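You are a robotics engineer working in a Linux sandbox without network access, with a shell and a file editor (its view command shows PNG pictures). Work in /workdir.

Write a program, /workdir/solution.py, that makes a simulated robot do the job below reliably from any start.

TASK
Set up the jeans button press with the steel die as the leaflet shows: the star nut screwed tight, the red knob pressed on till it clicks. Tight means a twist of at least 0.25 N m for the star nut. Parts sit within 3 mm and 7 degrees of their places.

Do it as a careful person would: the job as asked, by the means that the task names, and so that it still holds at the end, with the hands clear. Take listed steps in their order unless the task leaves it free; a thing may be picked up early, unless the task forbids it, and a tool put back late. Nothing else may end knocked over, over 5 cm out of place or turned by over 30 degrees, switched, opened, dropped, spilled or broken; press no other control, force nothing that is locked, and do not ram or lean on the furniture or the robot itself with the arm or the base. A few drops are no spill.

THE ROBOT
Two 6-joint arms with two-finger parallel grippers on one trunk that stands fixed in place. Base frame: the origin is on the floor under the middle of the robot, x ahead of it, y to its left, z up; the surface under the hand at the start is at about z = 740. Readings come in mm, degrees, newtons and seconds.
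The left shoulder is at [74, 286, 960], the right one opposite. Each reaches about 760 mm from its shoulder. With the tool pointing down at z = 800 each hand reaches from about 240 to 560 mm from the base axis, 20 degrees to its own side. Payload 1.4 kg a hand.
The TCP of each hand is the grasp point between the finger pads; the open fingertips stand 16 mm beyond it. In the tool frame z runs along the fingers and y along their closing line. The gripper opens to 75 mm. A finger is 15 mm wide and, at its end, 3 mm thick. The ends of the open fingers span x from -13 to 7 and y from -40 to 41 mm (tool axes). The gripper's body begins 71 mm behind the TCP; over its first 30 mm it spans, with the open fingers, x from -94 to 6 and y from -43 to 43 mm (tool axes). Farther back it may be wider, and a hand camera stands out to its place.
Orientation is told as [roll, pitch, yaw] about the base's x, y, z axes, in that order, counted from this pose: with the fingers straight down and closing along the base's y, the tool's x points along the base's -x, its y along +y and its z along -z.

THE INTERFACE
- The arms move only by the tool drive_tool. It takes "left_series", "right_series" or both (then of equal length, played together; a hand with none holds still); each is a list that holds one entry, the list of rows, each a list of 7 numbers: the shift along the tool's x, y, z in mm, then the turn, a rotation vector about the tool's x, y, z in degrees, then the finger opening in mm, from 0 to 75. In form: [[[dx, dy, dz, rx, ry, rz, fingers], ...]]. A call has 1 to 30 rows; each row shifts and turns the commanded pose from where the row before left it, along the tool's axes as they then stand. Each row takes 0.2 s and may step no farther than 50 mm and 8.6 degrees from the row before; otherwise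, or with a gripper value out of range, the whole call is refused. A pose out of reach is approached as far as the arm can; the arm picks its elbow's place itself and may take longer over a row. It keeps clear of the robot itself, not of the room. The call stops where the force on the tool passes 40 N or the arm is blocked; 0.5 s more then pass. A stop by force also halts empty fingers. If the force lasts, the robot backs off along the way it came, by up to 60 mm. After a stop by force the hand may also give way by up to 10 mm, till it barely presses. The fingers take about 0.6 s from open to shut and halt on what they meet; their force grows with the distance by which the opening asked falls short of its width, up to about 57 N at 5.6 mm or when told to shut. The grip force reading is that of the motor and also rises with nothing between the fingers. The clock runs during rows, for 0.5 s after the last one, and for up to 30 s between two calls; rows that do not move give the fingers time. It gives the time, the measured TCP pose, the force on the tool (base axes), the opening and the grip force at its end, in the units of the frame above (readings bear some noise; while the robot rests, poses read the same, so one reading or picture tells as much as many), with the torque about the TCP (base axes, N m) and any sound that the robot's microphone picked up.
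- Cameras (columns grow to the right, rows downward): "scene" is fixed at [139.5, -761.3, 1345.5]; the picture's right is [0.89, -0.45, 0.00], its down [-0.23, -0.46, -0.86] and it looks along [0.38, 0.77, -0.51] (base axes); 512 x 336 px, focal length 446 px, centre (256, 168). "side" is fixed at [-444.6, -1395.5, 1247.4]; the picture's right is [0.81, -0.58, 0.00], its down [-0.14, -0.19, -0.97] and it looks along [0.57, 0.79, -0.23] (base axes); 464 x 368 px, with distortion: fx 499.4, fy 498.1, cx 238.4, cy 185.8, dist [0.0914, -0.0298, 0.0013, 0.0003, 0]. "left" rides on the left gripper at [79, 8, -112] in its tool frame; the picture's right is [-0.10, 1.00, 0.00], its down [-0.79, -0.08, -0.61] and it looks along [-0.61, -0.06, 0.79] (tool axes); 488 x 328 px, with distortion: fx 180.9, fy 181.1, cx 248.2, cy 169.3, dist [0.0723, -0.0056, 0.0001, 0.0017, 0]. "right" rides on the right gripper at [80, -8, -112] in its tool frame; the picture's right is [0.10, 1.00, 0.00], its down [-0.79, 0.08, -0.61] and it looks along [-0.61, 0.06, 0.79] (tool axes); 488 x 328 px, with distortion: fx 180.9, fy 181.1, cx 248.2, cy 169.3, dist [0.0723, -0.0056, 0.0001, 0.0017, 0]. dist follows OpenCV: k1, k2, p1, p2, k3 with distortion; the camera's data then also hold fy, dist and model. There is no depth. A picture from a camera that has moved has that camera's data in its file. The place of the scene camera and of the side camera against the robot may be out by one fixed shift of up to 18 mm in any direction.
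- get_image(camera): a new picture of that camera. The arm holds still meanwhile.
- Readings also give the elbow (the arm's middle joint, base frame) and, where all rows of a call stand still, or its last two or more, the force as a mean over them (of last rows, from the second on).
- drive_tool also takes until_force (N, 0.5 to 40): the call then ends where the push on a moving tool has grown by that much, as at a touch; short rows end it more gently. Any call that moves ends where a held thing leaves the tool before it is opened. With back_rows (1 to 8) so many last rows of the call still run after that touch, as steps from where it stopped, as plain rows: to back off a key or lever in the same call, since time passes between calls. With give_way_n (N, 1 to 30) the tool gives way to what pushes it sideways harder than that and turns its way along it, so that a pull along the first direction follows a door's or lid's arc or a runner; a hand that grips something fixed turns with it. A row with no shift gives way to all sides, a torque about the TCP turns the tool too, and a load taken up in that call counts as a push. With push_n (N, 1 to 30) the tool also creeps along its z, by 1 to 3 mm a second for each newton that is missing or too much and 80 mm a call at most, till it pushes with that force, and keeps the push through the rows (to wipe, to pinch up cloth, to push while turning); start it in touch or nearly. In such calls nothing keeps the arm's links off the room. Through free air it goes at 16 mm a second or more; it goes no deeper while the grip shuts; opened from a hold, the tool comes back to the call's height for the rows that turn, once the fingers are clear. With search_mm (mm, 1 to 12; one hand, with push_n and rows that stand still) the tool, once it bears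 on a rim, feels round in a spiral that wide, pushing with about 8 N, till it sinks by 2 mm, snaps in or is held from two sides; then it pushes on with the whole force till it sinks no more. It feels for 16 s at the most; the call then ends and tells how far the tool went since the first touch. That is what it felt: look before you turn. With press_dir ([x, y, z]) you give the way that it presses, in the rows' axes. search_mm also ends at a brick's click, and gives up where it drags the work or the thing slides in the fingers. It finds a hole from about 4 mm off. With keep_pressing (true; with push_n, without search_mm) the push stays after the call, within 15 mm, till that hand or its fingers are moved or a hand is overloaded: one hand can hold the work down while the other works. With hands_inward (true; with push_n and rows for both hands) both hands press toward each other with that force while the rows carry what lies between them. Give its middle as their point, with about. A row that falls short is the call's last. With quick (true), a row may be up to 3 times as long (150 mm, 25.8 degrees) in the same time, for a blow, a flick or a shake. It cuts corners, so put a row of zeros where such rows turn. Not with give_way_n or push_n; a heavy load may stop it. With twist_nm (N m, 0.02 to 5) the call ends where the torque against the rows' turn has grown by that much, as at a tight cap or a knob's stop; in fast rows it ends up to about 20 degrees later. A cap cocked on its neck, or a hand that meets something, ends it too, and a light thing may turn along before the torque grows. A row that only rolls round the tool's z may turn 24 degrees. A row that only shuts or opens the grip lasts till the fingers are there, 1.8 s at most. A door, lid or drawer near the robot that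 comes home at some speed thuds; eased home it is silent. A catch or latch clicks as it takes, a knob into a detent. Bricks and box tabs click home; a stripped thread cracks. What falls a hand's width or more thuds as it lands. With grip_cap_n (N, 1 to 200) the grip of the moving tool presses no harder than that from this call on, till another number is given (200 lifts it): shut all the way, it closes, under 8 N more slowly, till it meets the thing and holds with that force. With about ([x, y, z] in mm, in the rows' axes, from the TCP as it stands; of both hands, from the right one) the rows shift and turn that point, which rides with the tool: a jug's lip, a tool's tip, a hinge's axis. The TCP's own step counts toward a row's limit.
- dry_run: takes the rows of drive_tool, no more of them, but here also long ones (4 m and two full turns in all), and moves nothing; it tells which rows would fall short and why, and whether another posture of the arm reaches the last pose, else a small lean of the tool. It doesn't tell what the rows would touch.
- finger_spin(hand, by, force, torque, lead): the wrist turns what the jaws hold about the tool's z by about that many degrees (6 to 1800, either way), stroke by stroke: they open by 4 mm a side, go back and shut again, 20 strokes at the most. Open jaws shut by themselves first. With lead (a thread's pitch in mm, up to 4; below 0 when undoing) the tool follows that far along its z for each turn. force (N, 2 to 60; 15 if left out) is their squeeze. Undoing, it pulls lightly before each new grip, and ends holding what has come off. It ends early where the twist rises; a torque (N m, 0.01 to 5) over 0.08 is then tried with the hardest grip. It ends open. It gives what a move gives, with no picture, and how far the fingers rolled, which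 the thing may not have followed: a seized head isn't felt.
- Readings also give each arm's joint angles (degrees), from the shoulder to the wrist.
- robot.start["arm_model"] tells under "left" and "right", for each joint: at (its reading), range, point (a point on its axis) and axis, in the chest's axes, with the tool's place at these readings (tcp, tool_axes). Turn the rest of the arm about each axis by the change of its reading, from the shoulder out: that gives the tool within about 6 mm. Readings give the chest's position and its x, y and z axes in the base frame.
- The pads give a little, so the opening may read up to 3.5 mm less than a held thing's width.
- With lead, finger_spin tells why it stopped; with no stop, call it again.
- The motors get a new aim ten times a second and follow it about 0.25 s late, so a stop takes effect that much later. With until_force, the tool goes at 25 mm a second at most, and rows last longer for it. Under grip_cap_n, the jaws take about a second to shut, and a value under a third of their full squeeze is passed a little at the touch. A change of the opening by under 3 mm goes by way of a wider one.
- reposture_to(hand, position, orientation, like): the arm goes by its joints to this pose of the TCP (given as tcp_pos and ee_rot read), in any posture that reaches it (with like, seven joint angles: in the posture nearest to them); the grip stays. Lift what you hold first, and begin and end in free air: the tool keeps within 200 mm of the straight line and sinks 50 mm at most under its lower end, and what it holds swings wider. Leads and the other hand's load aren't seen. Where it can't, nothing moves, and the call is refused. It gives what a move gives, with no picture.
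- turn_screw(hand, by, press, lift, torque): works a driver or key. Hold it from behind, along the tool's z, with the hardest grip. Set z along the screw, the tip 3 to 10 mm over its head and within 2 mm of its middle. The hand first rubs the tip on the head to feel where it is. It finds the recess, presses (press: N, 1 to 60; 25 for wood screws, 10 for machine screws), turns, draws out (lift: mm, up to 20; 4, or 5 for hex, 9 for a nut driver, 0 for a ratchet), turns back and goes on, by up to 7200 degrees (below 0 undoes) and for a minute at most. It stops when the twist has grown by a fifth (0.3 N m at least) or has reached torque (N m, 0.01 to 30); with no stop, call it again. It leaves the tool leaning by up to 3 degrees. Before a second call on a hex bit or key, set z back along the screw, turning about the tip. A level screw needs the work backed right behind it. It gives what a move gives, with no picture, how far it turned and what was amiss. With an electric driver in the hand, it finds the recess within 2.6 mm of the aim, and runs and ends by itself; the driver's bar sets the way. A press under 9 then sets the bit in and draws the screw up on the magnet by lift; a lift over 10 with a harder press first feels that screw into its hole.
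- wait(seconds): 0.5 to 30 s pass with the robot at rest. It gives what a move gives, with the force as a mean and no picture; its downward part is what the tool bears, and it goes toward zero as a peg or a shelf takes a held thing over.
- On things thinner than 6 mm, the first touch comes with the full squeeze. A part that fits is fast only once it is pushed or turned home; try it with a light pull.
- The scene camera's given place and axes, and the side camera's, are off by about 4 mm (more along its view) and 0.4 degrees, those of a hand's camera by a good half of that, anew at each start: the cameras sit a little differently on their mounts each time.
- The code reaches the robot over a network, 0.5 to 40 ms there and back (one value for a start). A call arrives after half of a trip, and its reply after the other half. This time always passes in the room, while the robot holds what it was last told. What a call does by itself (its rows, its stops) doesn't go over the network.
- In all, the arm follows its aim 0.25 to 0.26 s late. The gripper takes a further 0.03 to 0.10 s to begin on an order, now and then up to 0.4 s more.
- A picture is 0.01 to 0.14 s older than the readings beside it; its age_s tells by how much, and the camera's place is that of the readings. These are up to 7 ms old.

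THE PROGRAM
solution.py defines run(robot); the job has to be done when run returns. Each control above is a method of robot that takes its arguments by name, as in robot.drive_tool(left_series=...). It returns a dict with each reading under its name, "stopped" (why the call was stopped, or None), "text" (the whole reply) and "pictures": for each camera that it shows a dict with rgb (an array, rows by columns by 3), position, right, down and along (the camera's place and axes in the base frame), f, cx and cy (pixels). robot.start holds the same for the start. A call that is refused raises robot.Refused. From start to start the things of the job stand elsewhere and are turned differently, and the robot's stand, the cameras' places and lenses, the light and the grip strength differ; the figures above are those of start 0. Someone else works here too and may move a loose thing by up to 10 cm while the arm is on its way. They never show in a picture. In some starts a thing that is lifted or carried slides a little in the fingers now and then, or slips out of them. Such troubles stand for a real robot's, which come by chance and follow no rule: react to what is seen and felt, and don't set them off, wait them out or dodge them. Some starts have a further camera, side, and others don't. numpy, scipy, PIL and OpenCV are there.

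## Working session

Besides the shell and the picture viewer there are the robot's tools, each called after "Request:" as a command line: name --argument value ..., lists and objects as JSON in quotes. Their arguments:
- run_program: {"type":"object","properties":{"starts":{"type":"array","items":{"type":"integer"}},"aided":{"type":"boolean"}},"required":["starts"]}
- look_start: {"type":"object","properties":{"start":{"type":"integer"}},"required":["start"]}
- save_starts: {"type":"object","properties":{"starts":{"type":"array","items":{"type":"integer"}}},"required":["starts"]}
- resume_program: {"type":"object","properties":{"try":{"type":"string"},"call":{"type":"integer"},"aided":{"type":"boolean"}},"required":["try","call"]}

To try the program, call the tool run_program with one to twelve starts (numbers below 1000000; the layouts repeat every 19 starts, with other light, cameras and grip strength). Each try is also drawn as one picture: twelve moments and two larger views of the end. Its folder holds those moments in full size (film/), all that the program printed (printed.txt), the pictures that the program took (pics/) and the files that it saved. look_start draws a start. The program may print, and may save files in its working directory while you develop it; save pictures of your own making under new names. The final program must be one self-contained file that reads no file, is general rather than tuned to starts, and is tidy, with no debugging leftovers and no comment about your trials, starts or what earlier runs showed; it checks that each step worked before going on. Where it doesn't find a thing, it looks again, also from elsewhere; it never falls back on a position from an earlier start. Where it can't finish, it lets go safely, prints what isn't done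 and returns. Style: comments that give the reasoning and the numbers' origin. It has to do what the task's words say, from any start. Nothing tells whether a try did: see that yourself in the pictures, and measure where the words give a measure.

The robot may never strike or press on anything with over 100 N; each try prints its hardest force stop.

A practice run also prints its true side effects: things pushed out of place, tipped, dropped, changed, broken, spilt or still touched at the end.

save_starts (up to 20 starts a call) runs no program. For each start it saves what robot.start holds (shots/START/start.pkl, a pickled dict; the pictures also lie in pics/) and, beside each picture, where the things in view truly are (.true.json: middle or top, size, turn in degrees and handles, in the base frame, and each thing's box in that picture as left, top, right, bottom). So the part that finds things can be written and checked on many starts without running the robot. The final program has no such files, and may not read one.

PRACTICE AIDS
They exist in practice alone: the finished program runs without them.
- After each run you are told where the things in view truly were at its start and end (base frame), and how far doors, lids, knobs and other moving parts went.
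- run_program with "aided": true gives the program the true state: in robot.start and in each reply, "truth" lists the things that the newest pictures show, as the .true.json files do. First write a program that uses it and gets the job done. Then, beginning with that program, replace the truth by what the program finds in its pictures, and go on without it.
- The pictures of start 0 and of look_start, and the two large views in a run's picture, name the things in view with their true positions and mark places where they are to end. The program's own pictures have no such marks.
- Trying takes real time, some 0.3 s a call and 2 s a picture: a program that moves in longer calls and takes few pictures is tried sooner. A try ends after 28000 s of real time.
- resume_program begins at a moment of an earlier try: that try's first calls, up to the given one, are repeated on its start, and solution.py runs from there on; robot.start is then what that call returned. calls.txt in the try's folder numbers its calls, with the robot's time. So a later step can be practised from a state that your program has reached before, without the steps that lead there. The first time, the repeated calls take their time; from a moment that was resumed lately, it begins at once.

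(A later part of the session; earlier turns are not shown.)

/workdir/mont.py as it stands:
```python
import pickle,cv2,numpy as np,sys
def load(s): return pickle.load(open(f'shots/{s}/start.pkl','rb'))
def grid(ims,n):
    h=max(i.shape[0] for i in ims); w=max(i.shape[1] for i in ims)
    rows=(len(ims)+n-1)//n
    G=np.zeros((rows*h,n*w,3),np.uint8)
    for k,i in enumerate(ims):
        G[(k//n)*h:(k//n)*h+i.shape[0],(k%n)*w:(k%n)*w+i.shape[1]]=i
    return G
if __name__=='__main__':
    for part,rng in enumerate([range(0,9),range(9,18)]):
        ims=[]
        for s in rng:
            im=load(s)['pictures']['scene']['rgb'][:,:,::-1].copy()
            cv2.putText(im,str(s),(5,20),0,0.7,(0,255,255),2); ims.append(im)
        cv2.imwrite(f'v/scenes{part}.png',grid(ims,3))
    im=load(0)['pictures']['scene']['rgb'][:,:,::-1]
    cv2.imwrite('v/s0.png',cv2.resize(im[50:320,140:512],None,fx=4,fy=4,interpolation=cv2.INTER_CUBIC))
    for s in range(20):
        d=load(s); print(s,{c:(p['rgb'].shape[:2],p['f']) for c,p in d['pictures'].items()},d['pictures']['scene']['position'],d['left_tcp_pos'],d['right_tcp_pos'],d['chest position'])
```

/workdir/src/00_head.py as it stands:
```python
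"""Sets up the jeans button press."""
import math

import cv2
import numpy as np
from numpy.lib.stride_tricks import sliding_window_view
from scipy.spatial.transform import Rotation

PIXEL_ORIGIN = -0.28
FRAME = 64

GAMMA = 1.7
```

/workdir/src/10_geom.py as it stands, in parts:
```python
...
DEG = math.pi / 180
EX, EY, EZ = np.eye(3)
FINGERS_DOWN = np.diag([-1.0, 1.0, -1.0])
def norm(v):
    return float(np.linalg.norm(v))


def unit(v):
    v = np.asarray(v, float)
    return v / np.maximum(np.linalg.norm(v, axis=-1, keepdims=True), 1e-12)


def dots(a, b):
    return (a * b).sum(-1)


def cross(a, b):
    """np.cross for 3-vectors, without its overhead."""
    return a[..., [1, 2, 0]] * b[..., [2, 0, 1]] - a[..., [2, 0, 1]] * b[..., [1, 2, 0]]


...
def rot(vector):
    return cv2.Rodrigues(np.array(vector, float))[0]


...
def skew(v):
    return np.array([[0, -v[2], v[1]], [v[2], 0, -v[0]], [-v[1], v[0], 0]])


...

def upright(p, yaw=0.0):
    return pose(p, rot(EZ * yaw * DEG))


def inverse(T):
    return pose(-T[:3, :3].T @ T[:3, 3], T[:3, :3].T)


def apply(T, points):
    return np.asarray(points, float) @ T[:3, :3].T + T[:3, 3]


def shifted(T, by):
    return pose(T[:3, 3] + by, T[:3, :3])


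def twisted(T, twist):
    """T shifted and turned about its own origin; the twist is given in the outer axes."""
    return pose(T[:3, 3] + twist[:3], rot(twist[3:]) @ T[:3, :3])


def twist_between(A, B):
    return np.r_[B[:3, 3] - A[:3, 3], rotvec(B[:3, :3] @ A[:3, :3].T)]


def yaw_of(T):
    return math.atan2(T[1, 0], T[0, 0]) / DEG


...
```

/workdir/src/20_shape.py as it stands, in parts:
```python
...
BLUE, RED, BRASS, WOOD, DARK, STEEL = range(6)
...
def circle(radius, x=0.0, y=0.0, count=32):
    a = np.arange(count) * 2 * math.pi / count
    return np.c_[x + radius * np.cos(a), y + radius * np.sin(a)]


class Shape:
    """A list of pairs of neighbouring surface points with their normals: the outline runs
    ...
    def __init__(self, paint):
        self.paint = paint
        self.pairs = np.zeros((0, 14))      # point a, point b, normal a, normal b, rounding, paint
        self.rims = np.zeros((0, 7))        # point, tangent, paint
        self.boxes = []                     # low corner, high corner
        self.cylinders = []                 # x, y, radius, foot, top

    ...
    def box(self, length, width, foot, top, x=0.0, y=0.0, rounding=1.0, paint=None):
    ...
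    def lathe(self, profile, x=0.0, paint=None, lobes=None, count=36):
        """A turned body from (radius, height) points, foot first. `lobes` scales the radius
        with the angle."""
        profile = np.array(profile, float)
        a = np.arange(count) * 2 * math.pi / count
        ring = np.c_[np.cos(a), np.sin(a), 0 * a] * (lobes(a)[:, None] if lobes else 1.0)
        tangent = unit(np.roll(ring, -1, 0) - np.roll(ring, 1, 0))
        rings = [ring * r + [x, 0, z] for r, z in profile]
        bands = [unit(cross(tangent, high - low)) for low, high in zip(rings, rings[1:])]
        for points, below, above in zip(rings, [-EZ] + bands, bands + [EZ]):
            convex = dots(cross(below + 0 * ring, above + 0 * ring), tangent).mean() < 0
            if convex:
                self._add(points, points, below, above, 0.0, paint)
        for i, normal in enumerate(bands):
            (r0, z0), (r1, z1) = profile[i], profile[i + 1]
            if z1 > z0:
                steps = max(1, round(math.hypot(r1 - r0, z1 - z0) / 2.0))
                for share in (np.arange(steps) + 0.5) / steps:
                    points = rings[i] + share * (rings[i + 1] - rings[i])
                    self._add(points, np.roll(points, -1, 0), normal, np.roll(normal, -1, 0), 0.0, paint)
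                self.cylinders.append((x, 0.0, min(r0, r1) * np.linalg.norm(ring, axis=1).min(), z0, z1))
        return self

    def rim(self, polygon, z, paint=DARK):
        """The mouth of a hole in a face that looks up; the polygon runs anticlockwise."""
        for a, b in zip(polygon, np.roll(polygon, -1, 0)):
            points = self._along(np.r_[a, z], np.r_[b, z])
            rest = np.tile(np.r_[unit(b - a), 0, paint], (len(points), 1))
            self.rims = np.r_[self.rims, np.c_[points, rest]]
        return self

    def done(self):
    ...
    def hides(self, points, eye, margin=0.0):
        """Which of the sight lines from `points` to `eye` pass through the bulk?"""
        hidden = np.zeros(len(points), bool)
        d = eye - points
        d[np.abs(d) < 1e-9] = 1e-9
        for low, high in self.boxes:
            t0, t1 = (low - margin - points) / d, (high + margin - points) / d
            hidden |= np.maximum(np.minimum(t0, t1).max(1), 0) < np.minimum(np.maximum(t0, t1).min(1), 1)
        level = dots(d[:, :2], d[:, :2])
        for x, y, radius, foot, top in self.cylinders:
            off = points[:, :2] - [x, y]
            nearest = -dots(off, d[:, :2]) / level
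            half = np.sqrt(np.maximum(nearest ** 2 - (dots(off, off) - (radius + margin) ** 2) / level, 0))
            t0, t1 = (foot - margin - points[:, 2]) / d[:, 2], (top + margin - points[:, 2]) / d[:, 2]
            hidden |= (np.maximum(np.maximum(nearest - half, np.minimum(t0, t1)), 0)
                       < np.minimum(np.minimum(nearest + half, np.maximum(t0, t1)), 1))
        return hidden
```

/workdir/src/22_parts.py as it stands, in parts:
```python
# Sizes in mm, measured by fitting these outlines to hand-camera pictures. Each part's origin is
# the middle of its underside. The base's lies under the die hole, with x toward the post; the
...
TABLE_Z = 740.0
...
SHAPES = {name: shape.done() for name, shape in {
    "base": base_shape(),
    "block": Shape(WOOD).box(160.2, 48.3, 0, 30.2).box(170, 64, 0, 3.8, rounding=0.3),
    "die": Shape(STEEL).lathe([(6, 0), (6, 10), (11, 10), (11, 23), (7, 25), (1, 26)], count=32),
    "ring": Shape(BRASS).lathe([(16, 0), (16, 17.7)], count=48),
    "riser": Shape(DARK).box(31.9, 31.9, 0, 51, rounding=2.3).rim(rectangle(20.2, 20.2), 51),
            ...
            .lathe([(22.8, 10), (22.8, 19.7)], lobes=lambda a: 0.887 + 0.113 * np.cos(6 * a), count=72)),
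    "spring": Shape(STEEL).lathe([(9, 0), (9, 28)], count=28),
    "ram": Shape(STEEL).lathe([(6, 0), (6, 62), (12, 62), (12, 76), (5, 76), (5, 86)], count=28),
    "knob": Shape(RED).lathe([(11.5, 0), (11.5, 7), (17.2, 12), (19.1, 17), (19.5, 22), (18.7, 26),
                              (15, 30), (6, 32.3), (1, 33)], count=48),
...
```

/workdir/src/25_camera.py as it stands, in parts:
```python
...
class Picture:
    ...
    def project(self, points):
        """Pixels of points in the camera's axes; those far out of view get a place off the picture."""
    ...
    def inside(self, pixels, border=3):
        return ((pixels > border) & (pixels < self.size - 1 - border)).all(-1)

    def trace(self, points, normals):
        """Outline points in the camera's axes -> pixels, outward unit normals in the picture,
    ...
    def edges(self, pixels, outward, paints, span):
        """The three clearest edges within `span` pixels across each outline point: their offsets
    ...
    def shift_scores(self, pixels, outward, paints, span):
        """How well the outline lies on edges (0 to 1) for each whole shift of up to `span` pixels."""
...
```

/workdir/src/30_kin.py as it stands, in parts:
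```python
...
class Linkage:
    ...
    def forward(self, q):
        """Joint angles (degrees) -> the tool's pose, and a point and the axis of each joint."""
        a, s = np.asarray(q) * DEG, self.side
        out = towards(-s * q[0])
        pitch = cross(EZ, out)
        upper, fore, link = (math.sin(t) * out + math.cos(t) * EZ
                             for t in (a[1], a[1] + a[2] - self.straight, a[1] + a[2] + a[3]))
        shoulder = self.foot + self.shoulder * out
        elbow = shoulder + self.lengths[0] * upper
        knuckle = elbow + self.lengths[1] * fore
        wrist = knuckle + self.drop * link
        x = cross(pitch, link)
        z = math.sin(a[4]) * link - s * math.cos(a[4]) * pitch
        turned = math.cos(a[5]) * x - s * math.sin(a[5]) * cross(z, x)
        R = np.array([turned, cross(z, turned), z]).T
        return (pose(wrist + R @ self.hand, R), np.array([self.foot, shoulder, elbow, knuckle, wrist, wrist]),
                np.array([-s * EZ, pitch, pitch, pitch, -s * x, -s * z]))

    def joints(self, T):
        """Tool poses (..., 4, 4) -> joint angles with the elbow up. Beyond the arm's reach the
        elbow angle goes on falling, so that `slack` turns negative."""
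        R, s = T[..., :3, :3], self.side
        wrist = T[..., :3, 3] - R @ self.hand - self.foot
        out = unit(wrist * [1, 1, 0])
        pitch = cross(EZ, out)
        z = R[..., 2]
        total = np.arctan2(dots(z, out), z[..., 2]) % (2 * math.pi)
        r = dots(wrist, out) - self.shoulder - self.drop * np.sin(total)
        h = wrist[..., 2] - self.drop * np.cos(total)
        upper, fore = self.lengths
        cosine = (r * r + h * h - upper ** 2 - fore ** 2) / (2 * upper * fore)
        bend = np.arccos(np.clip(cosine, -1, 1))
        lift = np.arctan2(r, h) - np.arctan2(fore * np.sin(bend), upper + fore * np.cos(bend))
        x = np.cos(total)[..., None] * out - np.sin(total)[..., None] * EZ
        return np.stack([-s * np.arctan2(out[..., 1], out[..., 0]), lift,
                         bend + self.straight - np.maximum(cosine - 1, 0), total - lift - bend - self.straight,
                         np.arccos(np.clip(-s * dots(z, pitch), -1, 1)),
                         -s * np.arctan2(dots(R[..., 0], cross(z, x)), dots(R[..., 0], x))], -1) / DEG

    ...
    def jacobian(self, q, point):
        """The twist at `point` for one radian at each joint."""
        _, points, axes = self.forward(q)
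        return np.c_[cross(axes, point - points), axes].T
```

View /workdir/v/a.png

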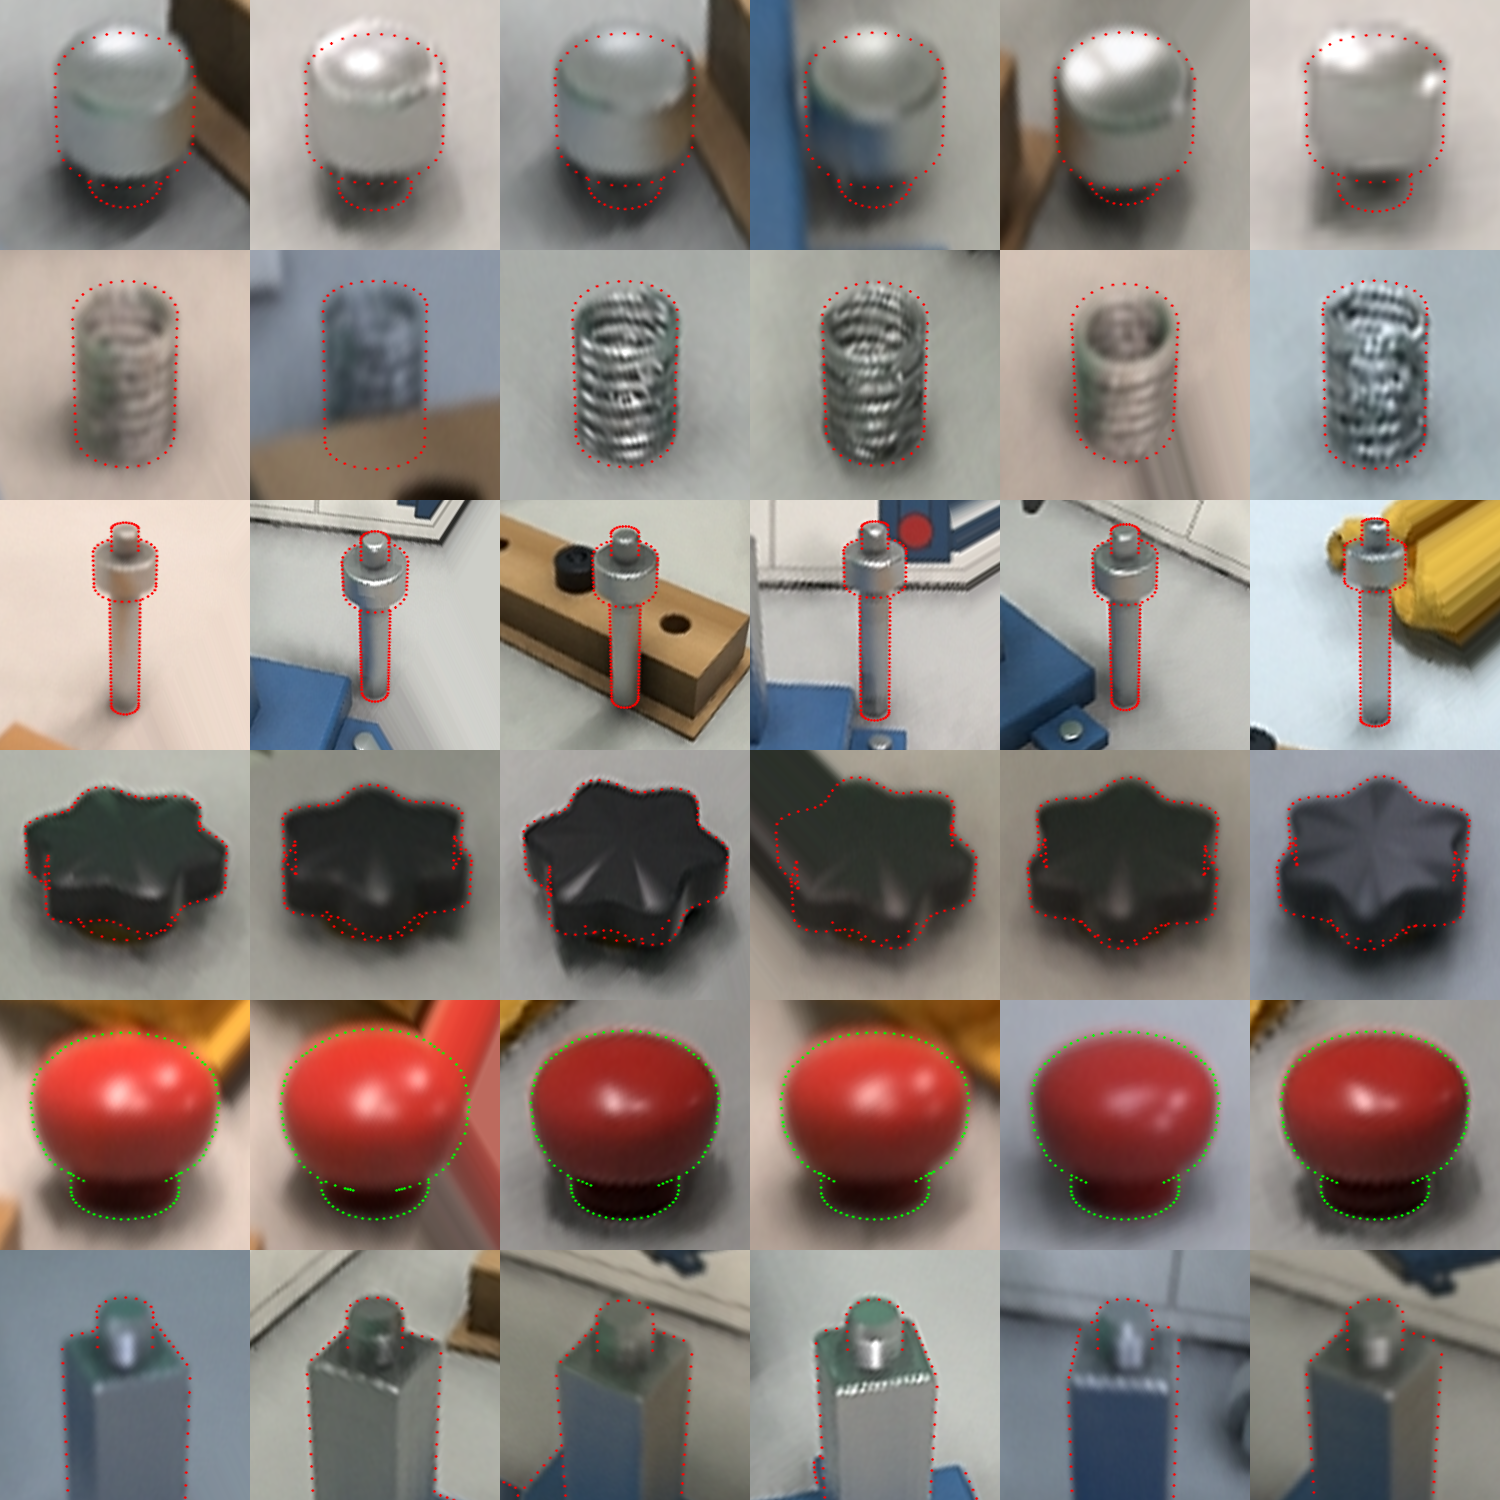

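```bash
cd /workdir; python3 - <<'E'
s=open('src/22_parts.py').read()
s=s.replace("[(6, 0), (6, 10), (11, 10), (11, 23), (7, 25), (1, 26)], count=32),","[(6, 0), (6, 12), (11, 12), (11, 24.6), (1, 26)], count=32).rim(circle(10.5), 25, STEEL),")
s=s.replace("[(9, 0), (9, 28)], count=28),","[(8.7, 0.3), (8.7, 27.5)], count=28),").replace("(12, 76), (5, 76), (5, 86)], count=28),","(12, 75.5), (5, 75.5), (5, 85.5)], count=28),").replace("(11.5, 0), (11.5, 7)","(10.8, 0), (10.8, 6.5)")
open('src/22_parts.py','w').write(s)
s=open('src/20_shape.py').read()
s=s.replace("# x, y, radius, foot, top","# x, least and greatest radius, foot, top")
s=s.replace("self.cylinders.append((x, 0.0, min(r0, r1) * np.linalg.norm(ring, axis=1).min(), z0, z1))","self.cylinders.append((x, min(r0, r1) * np.linalg.norm(ring, axis=1).min(), max(r0, r1), z0, z1))")
s=s.replace("""        for x, y, radius, foot, top in self.cylinders:
            off = points[:, :2] - [x, y]""","""        for x, radius, _, foot, top in self.cylinders:
            off = points[:, :2] - [x, 0]""")
s=s.rstrip('\n')+'''

    def distance(self, points):
        """From points (own axes) to the bulk; negative inside."""
        beyond = [np.maximum(low - points, points - high) for low, high in self.boxes]
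        for x, _, radius, foot, top in self.cylinders:
            z = points[:, 2]
            beyond.append(np.c_[np.hypot(points[:, 0] - x, points[:, 1]) - radius, np.maximum(foot - z, z - top)])
        return np.min([np.linalg.norm(b.clip(0), axis=1) + np.minimum(b.max(1), 0) for b in beyond], 0)


'''
open('src/20_shape.py','w').write(s)
s=open('src/10_geom.py').read()
s=s.replace('''def upright(''','''def poses(p, R):
    """Many poses at once, from (..., 3) places and (..., 3, 3) axes."""
    T = np.zeros(np.broadcast_shapes(np.shape(p)[:-1], np.shape(R)[:-2]) + (4, 4))
    T[..., :3, :3], T[..., :3, 3], T[..., 3, 3] = R, p, 1
    return T


def upright(''')
s=s.replace("    return pose(T[:3, 3] + by, T[:3, :3])","    return poses(T[..., :3, 3] + by, T[..., :3, :3])")
s=s.replace('''def yaw_of''','''def carried(lever):
    """Turns a twist about one point into the same motion about a point `lever` away."""
    M = np.eye(6)
    M[:3, 3:] = -skew(lever)
    return M


def both(R):
    """Turns a twist's axes by R."""
    M = np.zeros((6, 6))
    M[:3, :3] = M[3:, 3:] = R
    return M


def spread(shift, turn):
    """Covariance of a twist from its standard deviations in mm and degrees."""
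    return np.diag(np.r_[np.broadcast_to(shift, 3), np.broadcast_to(turn, 3) * DEG] ** 2.0)


def yaw_of''')
open('src/10_geom.py','w').write(s)
s=open('src/30_kin.py').read()
a=s.index('        a, s = np.asarray(q)'); b=s.index('    def joints')
s=s[:a]+'''        a, s = np.moveaxis(np.asarray(q) * DEG, -1, 0)[..., None], self.side
        out = np.cos(a[0]) * EX - s * np.sin(a[0]) * EY
        pitch = cross(EZ, out)
        upper, fore, link = (np.sin(t) * out + np.cos(t) * EZ
                             for t in (a[1], a[1] + a[2] - self.straight, a[1] + a[2] + a[3]))
        shoulder = self.foot + self.shoulder * out
        elbow = shoulder + self.lengths[0] * upper
        knuckle = elbow + self.lengths[1] * fore
        wrist = knuckle + self.drop * link
        x = cross(pitch, link)
        z = np.sin(a[4]) * link - s * np.cos(a[4]) * pitch
        turned = np.cos(a[5]) * x - s * np.sin(a[5]) * cross(z, x)
        R = np.stack([turned, cross(z, turned), z], -1)
        points = np.stack([self.foot + 0 * out, shoulder, elbow, knuckle, wrist, wrist], -2)
        axes = np.stack([-s * EZ + 0 * out, pitch, pitch, pitch, -s * x, -s * z], -2)
        return poses(wrist + R @ self.hand, R), points, axes

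'''+s[b:]
s=s.replace("Joint angles (degrees) ->","Joint angles (..., 6; degrees) ->")
open('src/30_kin.py','w').write(s)
E
cat > src/40_state.py <<'E'
# ----------------------------------------------------------------------------------------------
# What is known, and how well. One Kalman filter holds the arms' errors, the cameras' mounts and
# the places of all things, so that each picture improves all of them together. Its frame is the
# base frame made level with the table.
# ----------------------------------------------------------------------------------------------
class Belief:
    def __init__(self):
        self.x = np.zeros(0)
        self.P = np.zeros((0, 0))

    def add(self, count):
        self.x, self.P = np.pad(self.x, (0, count)), np.pad(self.P, (0, count))
        return slice(len(self.x) - count, len(self.x))

    def reset(self, where, covariance, mean=0.0):
        self.x[where] = mean
        self.P[where] = self.P[:, where] = 0
        self.P[where, where] = covariance

    def fade(self, where, keep, covariance):
        """Let a passing error be partly forgotten, toward its usual spread."""
        self.x[where] *= keep
        self.P[where] *= keep
        self.P[:, where] *= keep
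        self.P[where, where] += (1 - keep ** 2) * covariance


class Frame:
    """An uncertain pose, fixed in the room or riding on a parent (an arm or another frame)."""

    def __init__(self, belief, T, covariance, parent=None):
        self.belief, self.where = belief, belief.add(6)
        self.put(T, covariance, parent)

    def put(self, T, covariance, parent=None):
        self.guess, self.parent = T, parent
        self.belief.reset(self.where, covariance)

    def loosen(self, covariance):
        self.belief.P[self.where, self.where] += covariance

    @property
    def local(self):
        return twisted(self.guess, self.belief.x[self.where])

    @property
    def pose(self):
        return self.local if self.parent is None else self.parent.pose @ self.local

    def locate(self):
        """The pose in the room, and its twist for a unit change of each unknown."""
        outer, J = (np.eye(4), np.zeros((6, len(self.belief.x)))) if self.parent is None else self.parent.locate()
        T = outer @ self.local
        J = carried(T[:3, 3] - outer[:3, 3]) @ J
        J[:, self.where] = both(outer[:3, :3])
        return T, J


class Thing(Frame):
    def __init__(self, belief, name, T, covariance):
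        super().__init__(belief, T, covariance)
        self.name, self.shape = name, SHAPES[name]

    @property
    def middle(self):
        return apply(self.pose, self.shape.middle)


E
cat > src/45_arm.py <<'E'
# ----------------------------------------------------------------------------------------------
# One arm: its readings, its errors and its body.
# ----------------------------------------------------------------------------------------------
# The joints act as springs (N m per radian), from the force readings while pressing on the table.
JOINT_STIFFNESS = np.array([80.0, 80.0, 80.0, 10.0, 10.0, 10.0])
# True against read joint angles, from a bundle adjustment of hand-camera pictures: mean and spread
# of the offsets (degrees), flex (degrees per N m of weight) and play to either side (degrees).
OFFSET_MEAN = np.array([0.0, 0.0, 0.15, -0.2, 0.0, 0.0])
OFFSET_SPREAD = np.array([0.4, 0.6, 0.6, 3.0, 2.0, 3.5])
FLEX = np.array([0.0, 0.07, 0.0, 0.35, 0.27, 0.0])
PLAY = np.array([0.1, 0.0, 0.0, 0.16, 0.12, 0.0])

# One finger, triangulated from its camera at several openings: (x, y outward from the pad, z) in
# the tool's axes. It is a wedge with a straight edge on the camera's side and a web behind.
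FINGER_SECTIONS = np.array([[[6.5, 0, 15], [6.5, 2.4, 15], [-3.5, 2, 15], [-3.5, 0, 15]],
                            [[6.5, 1, -13], [6.5, 7.6, -13], [-29, 6, -13], [-29, 1, -13]],
                            [[6.5, 3, -56], [6.5, 25, -56], [-70, 25, -56], [-70, 3, -56]]])
# The finger's edges that its own camera sees against the table, and how many points to try on each.
FINGER_EDGES = [([6.34, 2.9, 13], [6.27, 7.57, -13], 10), ([6.27, 7.57, -13], [6.41, 23.13, -50.5], 16),
                ([-49.4, 2.16, -35], [-8.1, -0.5, 10], 16), ([7, 0.8, 12.6], [7, 1.6, 12.6], 2)]
FINGER_PLANES = [ConvexHull(FINGER_SECTIONS[i:i + 2].reshape(-1, 3)).equations for i in (0, 1)]
PALM = Shape(DARK).box(102, 100, -100, -56, -43.5).lathe([(33, -200), (33, -100)], -44).done()
TIP_SPHERES = 24        # the first rows of Arm.hand_spheres lie on the last 20 mm of the fingers


class Arm:
    def __init__(self, belief, name, start):
        self.belief, self.name = belief, name
        self.side = 1 if name == "left" else -1
        self.linkage = Linkage(start["arm_model"][name], np.array(start["chest position"], float), self.side)
        self.offsets, self.footing, self.passing = belief.add(6), belief.add(6), belief.add(6)
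        self.held = None
        self.swivel_play = 0.0
        self.q = self.linkage.joints(self._told(start))
        self.read(start)
        self.aim, self.jaws = self.q.copy(), 75.0        # what the joints and fingers were last told
        belief.reset(self.offsets, np.diag(OFFSET_SPREAD ** 2), OFFSET_MEAN)
        belief.reset(self.footing, spread([4, 4, 4], [0.3, 0.6, 0.4]), [0, -1, -2, 0, -0.85 * DEG, 0])
        belief.reset(self.passing, self.PASSING)
        # The fingertips are only millimetres off although the wrist is degrees off: at the start's
        # posture the offsets turn the hand about its TCP.
        self.pivot = self.linkage.jacobian(self.q, self._told(start)[:3, 3])[:3] * DEG
        # The mount is the one the robot tells, give or take 1.3 mm, and 3.5 mm along its view.
        told = inverse(self._told(start)) @ Picture(name, start["pictures"][name]).told
        self.mount = pose([79.5, 7.8 * self.side, -112.0], told[:3, :3])
        self.told_shift = self._told(start)[:3, :3] @ (told - self.mount)[:3, 3]
        axes = both(self.mount[:3, :3])
        self.camera = Frame(belief, self.mount, axes @ spread([1.3, 1.3, 3.5], 0.2) @ axes.T, self)

    PASSING = spread(0.6, 0.13)     # what the error model leaves unexplained at a posture

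    def _told(self, readings):
        turn = Rotation.from_euler("xyz", readings[self.name + "_ee_rot"], degrees=True).as_matrix()
        return pose(readings[self.name + "_tcp_pos"], turn @ FINGERS_DOWN)

    def read(self, readings):
        self.opening = float(readings[self.name + "_opening"])
        self.force = np.array(readings[self.name + "_force"], float)
        self.torque = np.array(readings[self.name + "_ft_torque"], float)
        self._moved_to(self.linkage.joints(self._told(readings)))

    def read_picture(self, picture):
        """The camera's told place is a finer reading of the joints than the TCP's."""
        self._moved_to(self.linkage.joints(shifted(picture.told, -self.told_shift) @ inverse(self.mount)))

    def _moved_to(self, q):
        step, self.q = q - self.q, q
        # No weight loads the swivel, so its play trails behind each move.
        self.swivel_play = float(np.clip(self.swivel_play - step[0], -PLAY[0], PLAY[0]))
        self.belief.fade(self.passing, math.exp(-math.sqrt(norm(step) / 25)), self.PASSING)

    def _joint_errors(self, q):
        T, points, axes = self.linkage.forward(q)
        # Rough masses (kg) of the upper arm, forearm, wrist and hand, and the joints that bear them.
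        centres = [(points[..., i, :] + points[..., i + 1, :]) / 2 for i in (1, 2, 3)]
        centres.append(T[..., :3, 3] + T[..., :3, :3] @ np.array([-44, 0, -110.0]))
        load = sum(9.81e-3 * mass * dots(cross(centre[..., None, :] - points, -EZ), axes) * (np.arange(6) <= last)
                   for centre, mass, last in zip(centres, (1.2, 0.85, 0.46, 1.0), (1, 2, 3, 5)))
        return self.belief.x[self.offsets] + FLEX * load + PLAY * np.tanh(load / 0.1)

    def _footing(self):
        x = self.belief.x
        R = rot(x[self.footing][3:])
        return pose(self.linkage.foot - R @ self.linkage.foot + x[self.footing][:3] - self.pivot @ x[self.offsets], R)

    def _true(self):
        q = self.q + self._joint_errors(self.q)
        q[0] += self.swivel_play
        return q, twisted(self._footing() @ self.linkage.forward(q)[0], self.belief.x[self.passing])

    @property
    def pose(self):
        """Where the tool truly is."""
        return self._true()[1]

    def locate(self):
        q, T = self._true()
        J = np.zeros((6, len(self.belief.x)))
        J[:, self.offsets] = self.linkage.jacobian(q, apply(inverse(self._footing()), T[:3, 3])) * DEG
        J[:3, self.offsets] -= self.pivot
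        J[:, self.footing] = carried(T[:3, 3] - self.linkage.foot)
        J[:, self.passing] = np.eye(6)
        return T, J

    def joints_for(self, T):
        """The joint readings at which the tool truly has the poses T (..., 4, 4)."""
        q = self.linkage.joints(inverse(self._footing()) @ T)
        return q - self._joint_errors(q)

    def pose_at(self, q):
        return self._footing() @ self.linkage.forward(q + self._joint_errors(q))[0]

    def hand_spheres(self, opening):
        """(x, y, z, radius) rows that cover the hand, in the tool's axes."""
        tip, knee, root = FINGER_SECTIONS
        sections = [tip + share * (knee - tip) for share in (0, 0.33, 0.67)]
        sections += [knee + share * (root - knee) for share in (0, 0.25, 0.5, 0.75, 1)]
        finger = [[*p, 1] for section in sections for p in section]
        finger += [[*(section[1] + section[2]) / 2, 1] for section in sections[3:]]
        finger += [[x, 17, -63, 8] for x in (0, -22, -44, -66, -88)] + [[-88, 0, -63, 8]]
        rows = [[x, s * (y + opening / 2), z, r] for x, y, z, r in finger for s in (1, -1)]
        rows += [[x, y, -80, 21] for x in (-13, -44, -76) for y in (-27, 0, 27)]
        rows += [[-80, 0, -108, 20], [-44, 0, -115, 36], [-44, 0, -145, 36], [-44, 0, -175, 38]]
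        rows += [[x, 6 * self.side, -122, 8] for x in (5, 25, 45, 62)] + [[86.5, 8 * self.side, -121, 17]]
        return np.array(rows, float)

    def link_spheres(self, q):
        """Centres (..., 10, 3) and radii that cover the arm behind the hand."""
        _, p, axes = self.linkage.forward(q + self.belief.x[self.offsets])
        shoulder, elbow, knuckle, wrist = (p[..., i, :] for i in (1, 2, 3, 4))
        centres = [wrist + 50 * self.side * axes[..., 4, :]]
        centres += [knuckle + share * (elbow - knuckle) for share in (0, 0.2, 0.4, 0.6, 0.8, 1)]
        centres += [elbow + share * (shoulder - elbow) for share in (0.3, 0.6, 0.9)]
        return apply(self._footing(), np.stack(centres, -2)), np.array([42, 48, 42, 45, 52, 60, 60, 45, 45, 55.0])

    def spheres(self, q, opening=None):
        """Centres and radii for the hand and the arm at the joint readings q (..., 6)."""
        T, hand = self.pose_at(q), self.hand_spheres(self.opening if opening is None else opening)
        links, radii = self.link_spheres(q)
        centres = hand[:, :3] @ np.swapaxes(T[..., :3, :3], -1, -2) + T[..., None, :3, 3]
        return np.concatenate([centres, links], -2), np.r_[hand[:, 3], radii]


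class Screen:
    """An arm as it stood when a picture was taken, for what it hides there."""

    def __init__(self, arm, own_camera):
        self.into_tool, self.opening = inverse(arm.pose), arm.opening
        self.centres, self.radii = arm.link_spheres(arm.q)
        self.margin = 0.6 if own_camera else 1.5

    def hides(self, points, eye):
        sight = eye - points
        share = (dots(self.centres - points[:, None], sight[:, None]) / dots(sight, sight)[:, None]).clip(0, 1)
        miss = np.linalg.norm(points[:, None] + share[..., None] * sight[:, None] - self.centres, axis=2)
        points, eye = apply(self.into_tool, points), apply(self.into_tool, eye)
        hidden = (miss < self.radii).any(1) | PALM.hides(points, eye, self.margin)
        for side in (1, -1):
            start, end = (p * [1, side, 1] - EY * self.opening / 2 for p in (points, eye))
            for planes in FINGER_PLANES:
                outside = start @ planes[:, :3].T + planes[:, 3] - self.margin
                rate = (end - start) @ planes[:, :3].T
                t = -outside / np.where(np.abs(rate) < 1e-9, 1e-9, rate)
                hidden |= np.where(rate < 0, t, 0).max(1).clip(0) < np.where(rate >= 0, t, 1).min(1).clip(None, 1)
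        return hidden


E
cat > src/50_world.py <<'E'
# ----------------------------------------------------------------------------------------------
# Following the things from picture to picture.
# ----------------------------------------------------------------------------------------------
# The order in which things are fitted: the surest first, as each narrows the search for the next.
FIT_ORDER = ["base", "head", "block", "riser", "knob", "nut", "ring", "spring", "ram", "die"]


def fit_outline(picture, start, prior, points, normals, paints):
    """Move an outline (own axes) from the pose `start` (camera axes), known up to the twist
    covariance `prior`, onto the picture's edges. Gives the pose, the information matrix and
    gradient that the edges hold about it, and the share of the outline that lies on edges."""
    def traced(twist):
        T = twisted(start, twist)
        P, N = apply(T, points), normals @ T[:3, :3].T
        pixels, outward, scale = picture.trace(P, N)
        pixels = pixels.clip(0, picture.size - 1)
        return T, pixels, outward, np.c_[N, cross(P - T[:3, 3], N)] * scale[:, None]

    def likeliest(H, g):
        return prior @ np.linalg.solve(np.eye(6) + H @ prior, g)

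    twist = np.zeros(6)
    _, _, outward, J = traced(twist)
    doubt = math.sqrt(2 * dots(J @ prior, J).mean())
    if doubt > 1.0:
        # Too unsure to take the nearest edge: try whole shifts first, and with them several
        # amounts of the one other motion that bends the outline most.
        rest = J - outward @ np.linalg.lstsq(outward, J, rcond=None)[0]
        root = np.linalg.cholesky(prior + 1e-12 * np.eye(6))
        _, sizes, ways = np.linalg.svd(rest @ root, full_matrices=False)
        steps = min(4, int(1.5 * sizes[0] / math.sqrt(len(J))))
        span, thin, trials = int(min(3.5 * doubt + 1, FRAME - 1)), max(1, len(J) // 70), []
        for amount in np.linspace(-2.7, 2.7, 2 * steps + 1) if steps else [0.0]:
            bent = root @ ways[0] * amount
            bent += likeliest(J.T @ J * 1e-2, 0 * bent) - _shift_part(J, outward, prior, bent)
            _, pixels, normal, _ = traced(bent)
            offsets = np.arange(-span, span + 1) / doubt
            scores = (picture.shift_scores(pixels[::thin], normal[::thin], paints[::thin], span)
                      * np.exp(-0.02 * (offsets ** 2 + offsets[:, None] ** 2 + amount ** 2)))
            row, column = np.unravel_index(scores.argmax(), scores.shape)
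            trials.append((scores.max(), J @ bent + outward @ [column - span, row - span]))
        twist = likeliest(J.T @ J / 4, J.T @ max(trials, key=lambda trial: trial[0])[1] / 4)
    rounds = [(5, 2.0)] * 2 * (doubt > 5) + [(3, 1.2), (3, 0.8), (2, 0.5), (2, 0.5)]
    for span, width in rounds:
        T, pixels, outward, J = traced(twist)
        offsets, strengths = picture.edges(pixels, outward, paints, span)
        best = (strengths * np.exp(-offsets ** 2 / (8 * width ** 2))).argmax(1)[:, None]
        offset, strength = (np.take_along_axis(a, best, 1)[:, 0] for a in (offsets, strengths))
        support = strength ** 2 / (strength ** 2 + np.where(paints == STEEL, 0.025, 0.04) ** 2)
        support /= 1 + (offset / width) ** 4
        # An edge is good to 0.6 px (steel: 1 px), and points under 2 px apart tell nothing new.
        crowd = np.exp(-dots(pixels - pixels[:, None], pixels - pixels[:, None]) / 2).sum(1)
        weight = support / crowd / np.where(paints == STEEL, 1.0, 0.6) ** 2
        # Blur, shade and the lens shift or swell a whole outline by about 0.15 px; no number of
        # points makes up for that.
        full = np.c_[J, outward, np.ones(len(J))]
        H, g = full.T @ (full * weight[:, None]), full.T @ (weight * offset)
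        shared = np.linalg.solve(H[6:, 6:] + np.eye(3) / 0.15 ** 2, H[6:, :6]).T
        H, g = H[:6, :6] - shared @ H[6:, :6], g[:6] - shared @ g[6:]
        twist = likeliest(H, g + H @ twist)
    return T, H, g, float(support.mean())


def _shift_part(J, outward, prior, twist):
    """The likeliest twist that shifts the outline as a whole just as far as `twist` does,
    by moving the thing across the view."""
    shift = np.linalg.lstsq(outward, J, rcond=None)[0]
    return np.r_[np.linalg.lstsq(shift[:, :3], shift @ twist, rcond=None)[0], 0, 0, 0]


class World:
    def __init__(self, start):
        self.belief = Belief()
        self.arms = {name: Arm(self.belief, name, start) for name in ("left", "right")}
        self.cameras = {name: arm.camera for name, arm in self.arms.items()}
        for name in ("scene", "side"):
            if name in start["pictures"]:
                # Told within a fixed 18 mm, another 4 mm and 0.4 degrees.
                told = Picture(name, start["pictures"][name]).told
                self.cameras[name] = Frame(self.belief, told, spread(11, 0.45))
        self.things = {}
        self.clutter = np.zeros((0, 3))     # points on whatever else lies on the table

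    def other(self, arm):
        return self.arms["right" if arm.name == "left" else "left"]

    def place(self, name, T, covariance, parent=None):
        if name not in self.things:
            self.things[name] = Thing(self.belief, name, T, covariance)
        self.things[name].put(T, covariance, parent)
        return self.things[name]

    def stamp(self, picture):
        """Note on the picture where its camera and the arms are now."""
        picture.pose = self.cameras[picture.camera].pose
        picture.screens = [Screen(arm, name == picture.camera) for name, arm in self.arms.items()]
        return picture

    def hidden(self, picture, points, but=()):
        """Which points (in the room) do the arms or the known things hide in the picture?"""
        eye = picture.pose[:3, 3]
        hidden = np.zeros(len(points), bool)
        if len(points):
            for screen in picture.screens:
                hidden |= screen.hides(points, eye)
            sight = unit(points - eye)
            for name, thing in self.things.items():
                T = thing.pose
                off = apply(T, thing.shape.middle) - eye
                near = np.linalg.norm(off - (sight @ off)[:, None] * sight, axis=1) < thing.shape.reach
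                if name not in but and near.any():
                    hidden[near] |= thing.shape.hides(apply(inverse(T), points[near]), apply(inverse(T), eye), 0.3)
        return hidden

    def outline(self, picture, name, T):
        """The visible outline (own axes) of a thing at the pose T."""
        eye = picture.pose[:3, 3]
        points, normals, paints = SHAPES[name].outline(apply(inverse(T), eye))
        keep = picture.inside(picture.project(apply(inverse(picture.pose) @ T, points)))
        points, normals, paints = points[keep], normals[keep], paints[keep]
        placed, outward = apply(T, points), normals @ T[:3, :3].T
        sight = unit(placed - eye)
        keep = ~self.hidden(picture, placed - 2.5 * sight, but=[name])
        # In front of the black robot a black part shows no edge, and a coloured one only by brightness.
        backed = np.zeros(len(points), bool)
        for screen in picture.screens if len(points) else ():
            backed |= screen.hides(placed + outward + 300 * sight, eye)
        keep &= ~(backed & (paints == DARK) & (SHAPES[name].paint == DARK))
        return points[keep], normals[keep], np.where(backed & (paints != DARK), STEEL, paints)[keep]

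    def relative(self, camera, frame):
        """A frame's pose in a camera's axes, and its twist there for each unknown."""
        (C, JC), (T, JT) = camera.locate(), frame.locate()
        return inverse(C) @ T, both(C[:3, :3].T) @ (JT - carried(T[:3, 3] - C[:3, 3]) @ JC)

    def measure(self, picture, frame, outline, least):
        """Fit an outline and, if at least the share `least` of it is found, learn from it."""
        belief, camera = self.belief, self.cameras[picture.camera]
        start, A = self.relative(camera, frame)
        prior = A @ belief.P @ A.T
        found, H, g, share = fit_outline(picture, start, prior, *outline)
        surprise = twist_between(start, found)
        if surprise @ np.linalg.solve(prior + spread(0.15, 0.05), surprise) > 40:
            return 0.0
        if share >= least:
            before = belief.x.copy()
            for _ in range(3 if norm(surprise[:3]) > 3 else 1):
                now, A = self.relative(camera, frame)
                gain = belief.P @ A.T @ np.linalg.inv(np.eye(6) + H @ A @ belief.P @ A.T)
                belief.x = before + gain @ (g + H @ (twist_between(now, found) + A @ (belief.x - before)))
            P = belief.P - gain @ H @ A @ belief.P
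            belief.P = (P + P.T) / 2
            self.stamp(picture)
        return share

    def measure_mount(self, picture):
        """Find how a hand's camera sits on its mount from the outline of the open fingers."""
        arm = self.arms[picture.camera]
        points, tangents = [], []
        for side in (1, -1):
            for a, b, count in FINGER_EDGES:
                a, b = ((np.array(p) + EY * arm.opening / 2) * [1, side, 1] for p in (a, b))
                points += list(a + (b - a) * np.linspace(0.1, 0.9, count)[:, None])
                tangents += [(b - a) * side] * count
        points = np.array(points)
        normals = unit(cross(np.array(tangents), points - arm.mount[:3, 3]))
        return self.measure(picture, arm, (points, normals, np.full(len(points), DARK)), 0.5)

    def digest(self, picture, names=FIT_ORDER):
        """Learn from every known thing in view. Gives, for each that should show, the share of
        its outline that was found."""
        self.stamp(picture)
        shares = {}
        for name in sorted((n for n in names if n in self.things), key=lambda n: self.things[n].parent is not None):
            thing = self.things[name]
            outline = self.outline(picture, name, thing.pose)
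            size = thing.shape.reach * picture.focal[0] / norm(thing.middle - picture.pose[:3, 3])
            if len(outline[0]) >= 15 and size > 6:
                shares[name] = self.measure(picture, thing, outline, least_share(name))
        return shares

    def clearance(self, centres, radii, but=()):
        """Distance from spheres (..., n, 3) to the table, the things and the clutter, up to 40 mm."""
        flat, radii = centres.reshape(-1, 3), np.broadcast_to(radii, centres.shape[:-1]).ravel()
        room = np.minimum(flat[:, 2] - TABLE_Z - radii, 40.0)
        for name, thing in self.things.items():
            if name not in but:
                near = np.linalg.norm(flat - thing.middle, axis=1) < thing.shape.reach + radii + 40
                if near.any():
                    gap = thing.shape.distance(apply(inverse(thing.pose), flat[near])) - radii[near]
                    room[near] = np.minimum(room[near], gap)
        if len(self.clutter):
            room = np.minimum(room, cKDTree(self.clutter).query(flat, distance_upper_bound=100)[0] - radii)
        return room.reshape(centres.shape[:-1])

    def arm_clearance(self, arm, centres, radii, other_q=None):
        """Least distance from one arm's spheres (..., n, 3) to the other arm."""
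        other = self.other(arm)
        theirs, their_radii = other.spheres(other.q if other_q is None else other_q)
        theirs = theirs.reshape(-1, 3)
        their_radii = np.resize(their_radii, len(theirs))
        flat = centres.reshape(-1, *centres.shape[-2:])
        gaps = [(cdist(c, theirs) - their_radii - radii[:, None]).min() for c in flat]
        return np.reshape(gaps, centres.shape[:-2])


def least_share(name):
    """How much of an outline must be found for a thing to count as seen. The sides of polished
    steel mirror the table and often do not show at all."""
    return 0.3 if SHAPES[name].paint == STEEL else 0.4


E
python3 - <<'E'
s=open('/workdir/src/50_world.py').read()
s=s.replace("""            bent += likeliest(J.T @ J * 1e-2, 0 * bent) - _shift_part(J, outward, prior, bent)
""","""            bent[:3] -= np.linalg.lstsq(shift[:, :3], shift @ bent, rcond=None)[0]
""").replace("""        rest = J - outward @ np.linalg.lstsq(outward, J, rcond=None)[0]
""","""        shift = np.linalg.lstsq(outward, J, rcond=None)[0]
        rest = J - outward @ shift
""")
a=s.index('def _shift_part'); b=s.index('class World'); s=s[:a]+s[b:]
open('/workdir/src/50_world.py','w').write(s)
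s=open('/workdir/src/00_head.py').read()
s=s.replace("from scipy.spatial.transform","from scipy.spatial import ConvexHull, cKDTree\nfrom scipy.spatial.distance import cdist\nfrom scipy.spatial.transform")
open('/workdir/src/00_head.py','w').write(s)
E
cat > lib.py <<'E'
import os; os.environ['OMP_NUM_THREADS']='1'; os.environ['OPENBLAS_NUM_THREADS']='1'
import pickle,glob,sys,time
for f in sorted(glob.glob('/workdir/src/[0-9]*.py')): exec(compile(open(f).read(),f,'exec'))
from mont import grid
np.set_printoptions(precision=2,suppress=True,linewidth=200)
exec(open('/workdir/src/dev_common.py').read())
E
cat > src/dev_common.py <<'E'
TN={'die':'steel die','ring':'guide ring','riser':'square riser','head':'press head','nut':'star nut','spring':'return spring','ram':'ram','knob':'palm knob','block':'die block'}
def true_pose(n,t):
    R=rot(EZ*(t['yaw']+90)*DEG)@rot(EY*t['tilt']*DEG)
    return pose(np.array(t['centre'])-R@[0,0,t['size'][2]/2],R) if t['tilt'] else upright(t['centre'][:2]+[t['foot_top_z'][0]],t['yaw']+90)
def overlay(w,pic,z=2):
    im=cv2.resize(pic.rgb[:,:,::-1],None,fx=z,fy=z,interpolation=cv2.INTER_CUBIC)
    for n,t in w.things.items():
        P=w.outline(pic,n,t.pose)[0]
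        for u in pic.project(apply(inverse(pic.pose)@t.pose,P)): cv2.circle(im,tuple(np.rint(((u+.5)*z-.5)*16).astype(int)),8,(0,255,0),-1,cv2.LINE_AA,4)
    return im
E
cat > t1.py <<'E'
from lib import *
cal=pickle.load(open('cal2.pkl','rb')); rng=np.random.default_rng(0)
for f in sorted(glob.glob('runs/003*/log.pkl')):
    L=pickle.load(open(f,'rb')); w=World(L[0]); T={t['name']:t for t in L[0]['truth']}; t0=time.time()
    tp={n:true_pose(n,T[m]) for n,m in TN.items() if not T[m]['tilt']}; tp['base']=cal[f][0]['base']
    for n in tp: w.place(n,twisted(tp[n],rng.normal(size=6)*[2,2,0,0,0,.02]),spread([3,3,.05],[.02,.02,2]))
    print(f,[round(w.measure_mount(Picture(h,L[0]['pictures'][h])),2) for h in w.arms],{k:round(v,1) for k,v in w.digest(Picture('scene',L[0]['pictures']['scene'])).items()})
    S={};J=[]
    for l in L:
        if 'left_tcp_pos' in l:
            for a in w.arms.values(): a.read(l)
        for h in w.arms:
            if h in l['pictures']:
                p=Picture(h,l['pictures'][h]); w.arms[h].read_picture(p); A=w.arms[h].pose
                for k,v in w.digest(p).items(): S.setdefault(k,[]).append(v)
                J.append(norm(w.arms[h].pose[:3,3]-A[:3,3]))
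    print('  ',np.array(J).round(1)[[0,1,2,3,4,5,6,7,8,9,31,32,33,34,35,36,37]],round(time.time()-t0,1)); print('  ',' '.join(f"{k}{np.percentile(v,[10,50])}{(w.things[k].pose-tp[k])[:2,3].round(1)}" for k,v in S.items()))
E
python3 t1.py
```

```text
runs/003_start0/log.pkl [0.95, 0.93] {'base': 0.8, 'head': 0.8, 'block': 0.9, 'riser': 0.6, 'knob': 0.8, 'nut': 0.7, 'ring': 1.0, 'spring': 0.9, 'ram': 0.7, 'die': 0.4}
   [4.  2.4 1.7 1.5 0.9 0.4 0.1 1.3 0.5 0.8 1.5 0.2 0.3 2.2 0.6 0.5 0.3] 5.3
   base[0.74 0.81][0.3 0.5] head[0.77 0.83][-0.1  0.9] block[0.76 0.91][0.7 0.5] riser[0.6  0.66][0.1 0.3] knob[0.52 0.63][0.1 0.6] nut[0.47 0.62][0.4 1.1] ring[0.24 0.9 ][-0.1  0.2] spring[0.36 0.62][0.6 0.9] ram[0.47 0.64][-0.1  0.6] die[0.45 0.54][-0.1  0.1]
runs/003_start12/log.pkl [0.83, 0.9] {'base': 0.8, 'head': 0.8, 'block': 0.9, 'riser': 0.7, 'knob': 0.7, 'nut': 0.7, 'ring': 1.0, 'spring': 0.7, 'ram': 0.8}
   [2.2 8.9 1.7 0.5 1.3 0.7 0.5 1.  0.4 0.7 9.5 1.  1.  0.  0.3 0.2 0.5] 4.5
   base[0.58 0.67][0.  0.9] head[0.6  0.74][0.3 1. ] block[0.69 0.82][-0.2  0.7] riser[0.51 0.61][0.1 1. ] knob[0.44 0.77][-0.4  1.1] nut[0.37 0.56][-0.5  1.3] ring[0.45 0.87][-0.   1.2] ram[0.46 0.53][-0.   1.6] spring[0.35 0.52][-0.6  1.2]
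runs/003_start13/log.pkl [0.96, 0.91] {'base': 0.8, 'head': 0.9, 'block': 0.8, 'riser': 0.8, 'knob': 0.9, 'nut': 0.7, 'ring': 1.0, 'spring': 0.9, 'ram': 0.8, 'die': 0.6}
   [6.8 4.  2.4 2.3 0.2 1.  0.7 1.6 0.3 0.9 1.6 1.6 1.  0.8 0.4 0.4 0.4] 5.1
   base[0.75 0.82][0. 0.] head[0.77 0.89][-0.7 -0. ] block[0.77 0.87][0.4 0.2] riser[0.59 0.68][-0.5 -0.1] knob[0.55 0.71][-0.   0.2] nut[0.55 0.66][ 0.  -0.3] ram[0.68 0.75][ 0.1 -0.1] ring[0.92 0.96][ 0.2 -0.2] spring[0.45 0.61][ 0.3 -0.3] die[0.37 0.51][ 0.5 -0. ]
runs/003_start14/log.pkl [0.86, 0.89] {'base': 0.8, 'head': 0.8, 'block': 1.0, 'riser': 0.7, 'knob': 0.8, 'nut': 0.6, 'ring': 1.0, 'spring': 0.9, 'ram': 0.7, 'die': 0.7}
   [4.  4.3 4.4 1.5 0.5 1.  0.7 0.5 0.3 0.9 1.4 1.5 0.6 1.3 1.8 0.6 0.2] 5.1
   base[0.66 0.73][0.2 0.1] head[0.67 0.79][0.2 0. ] block[0.68 0.89][0.4 0.1] riser[0.5  0.61][-0.5  0. ] knob[0.5  0.67][0.2 0.9] nut[0.51 0.62][-0.2 -0.1] spring[0.31 0.59][-0.1  1. ] ram[0.54 0.71][-0.1  0.8] ring[0.83 0.92][0.1 0.4] die[0.34 0.47][0.2 0.9]
runs/003_start17/log.pkl [0.95, 0.85] {'base': 0.8, 'head': 0.9, 'block': 1.0, 'riser': 0.6, 'knob': 0.7, 'nut': 0.7, 'ring': 1.0, 'spring': 0.8, 'ram': 0.8, 'die': 0.7}
   [2.9 2.  1.4 1.3 1.2 0.6 0.3 1.2 0.2 0.3 3.7 0.9 0.8 0.9 1.3 0.4 0.3] 5.2
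   base[0.73 0.8 ][0.7 0.8] head[0.75 0.91][0.6 0.7] block[0.87 0.93][0.9 1.1] knob[0.61 0.75][0.8 1.5] nut[0.57 0.67][0.5 0.9] ring[0.71 0.85][0.3 0.8] spring[0.37 0.52][0.8 1.2] die[0.44 0.5 ][-0.1  0.3] riser[0.63 0.69][0.1 0.7] ram[0.69 0.74][0.8 1.2]
runs/003_start5/log.pkl [0.88, 0.92] {'base': 0.8, 'head': 0.6, 'block': 0.8, 'riser': 0.6, 'knob': 0.8, 'nut': 0.6, 'ring': 0.9, 'spring': 0.8, 'ram': 0.8, 'die': 0.7}
   [5.4 3.8 1.1 0.9 1.2 1.1 0.7 0.8 0.8 1.1 0.7 0.8 0.6 0.6 1.6 0.5 0.7] 4.9
   base[0.67 0.79][ 0.7 -0.4] head[0.67 0.74][ 1.2 -0.6] block[0.77 0.89][ 0.5 -0.4] riser[0.52 0.63][ 0.6 -0.4] knob[0.45 0.62][0.5 0.1] nut[0.36 0.54][ 0.9 -0.3] ring[0.42 0.88][0.9 0. ] ram[0.65 0.79][ 0.7 -0.7] die[0.32 0.48][ 0.5 -0.5] spring[0.41 0.67][ 0.2 -0.8]
```

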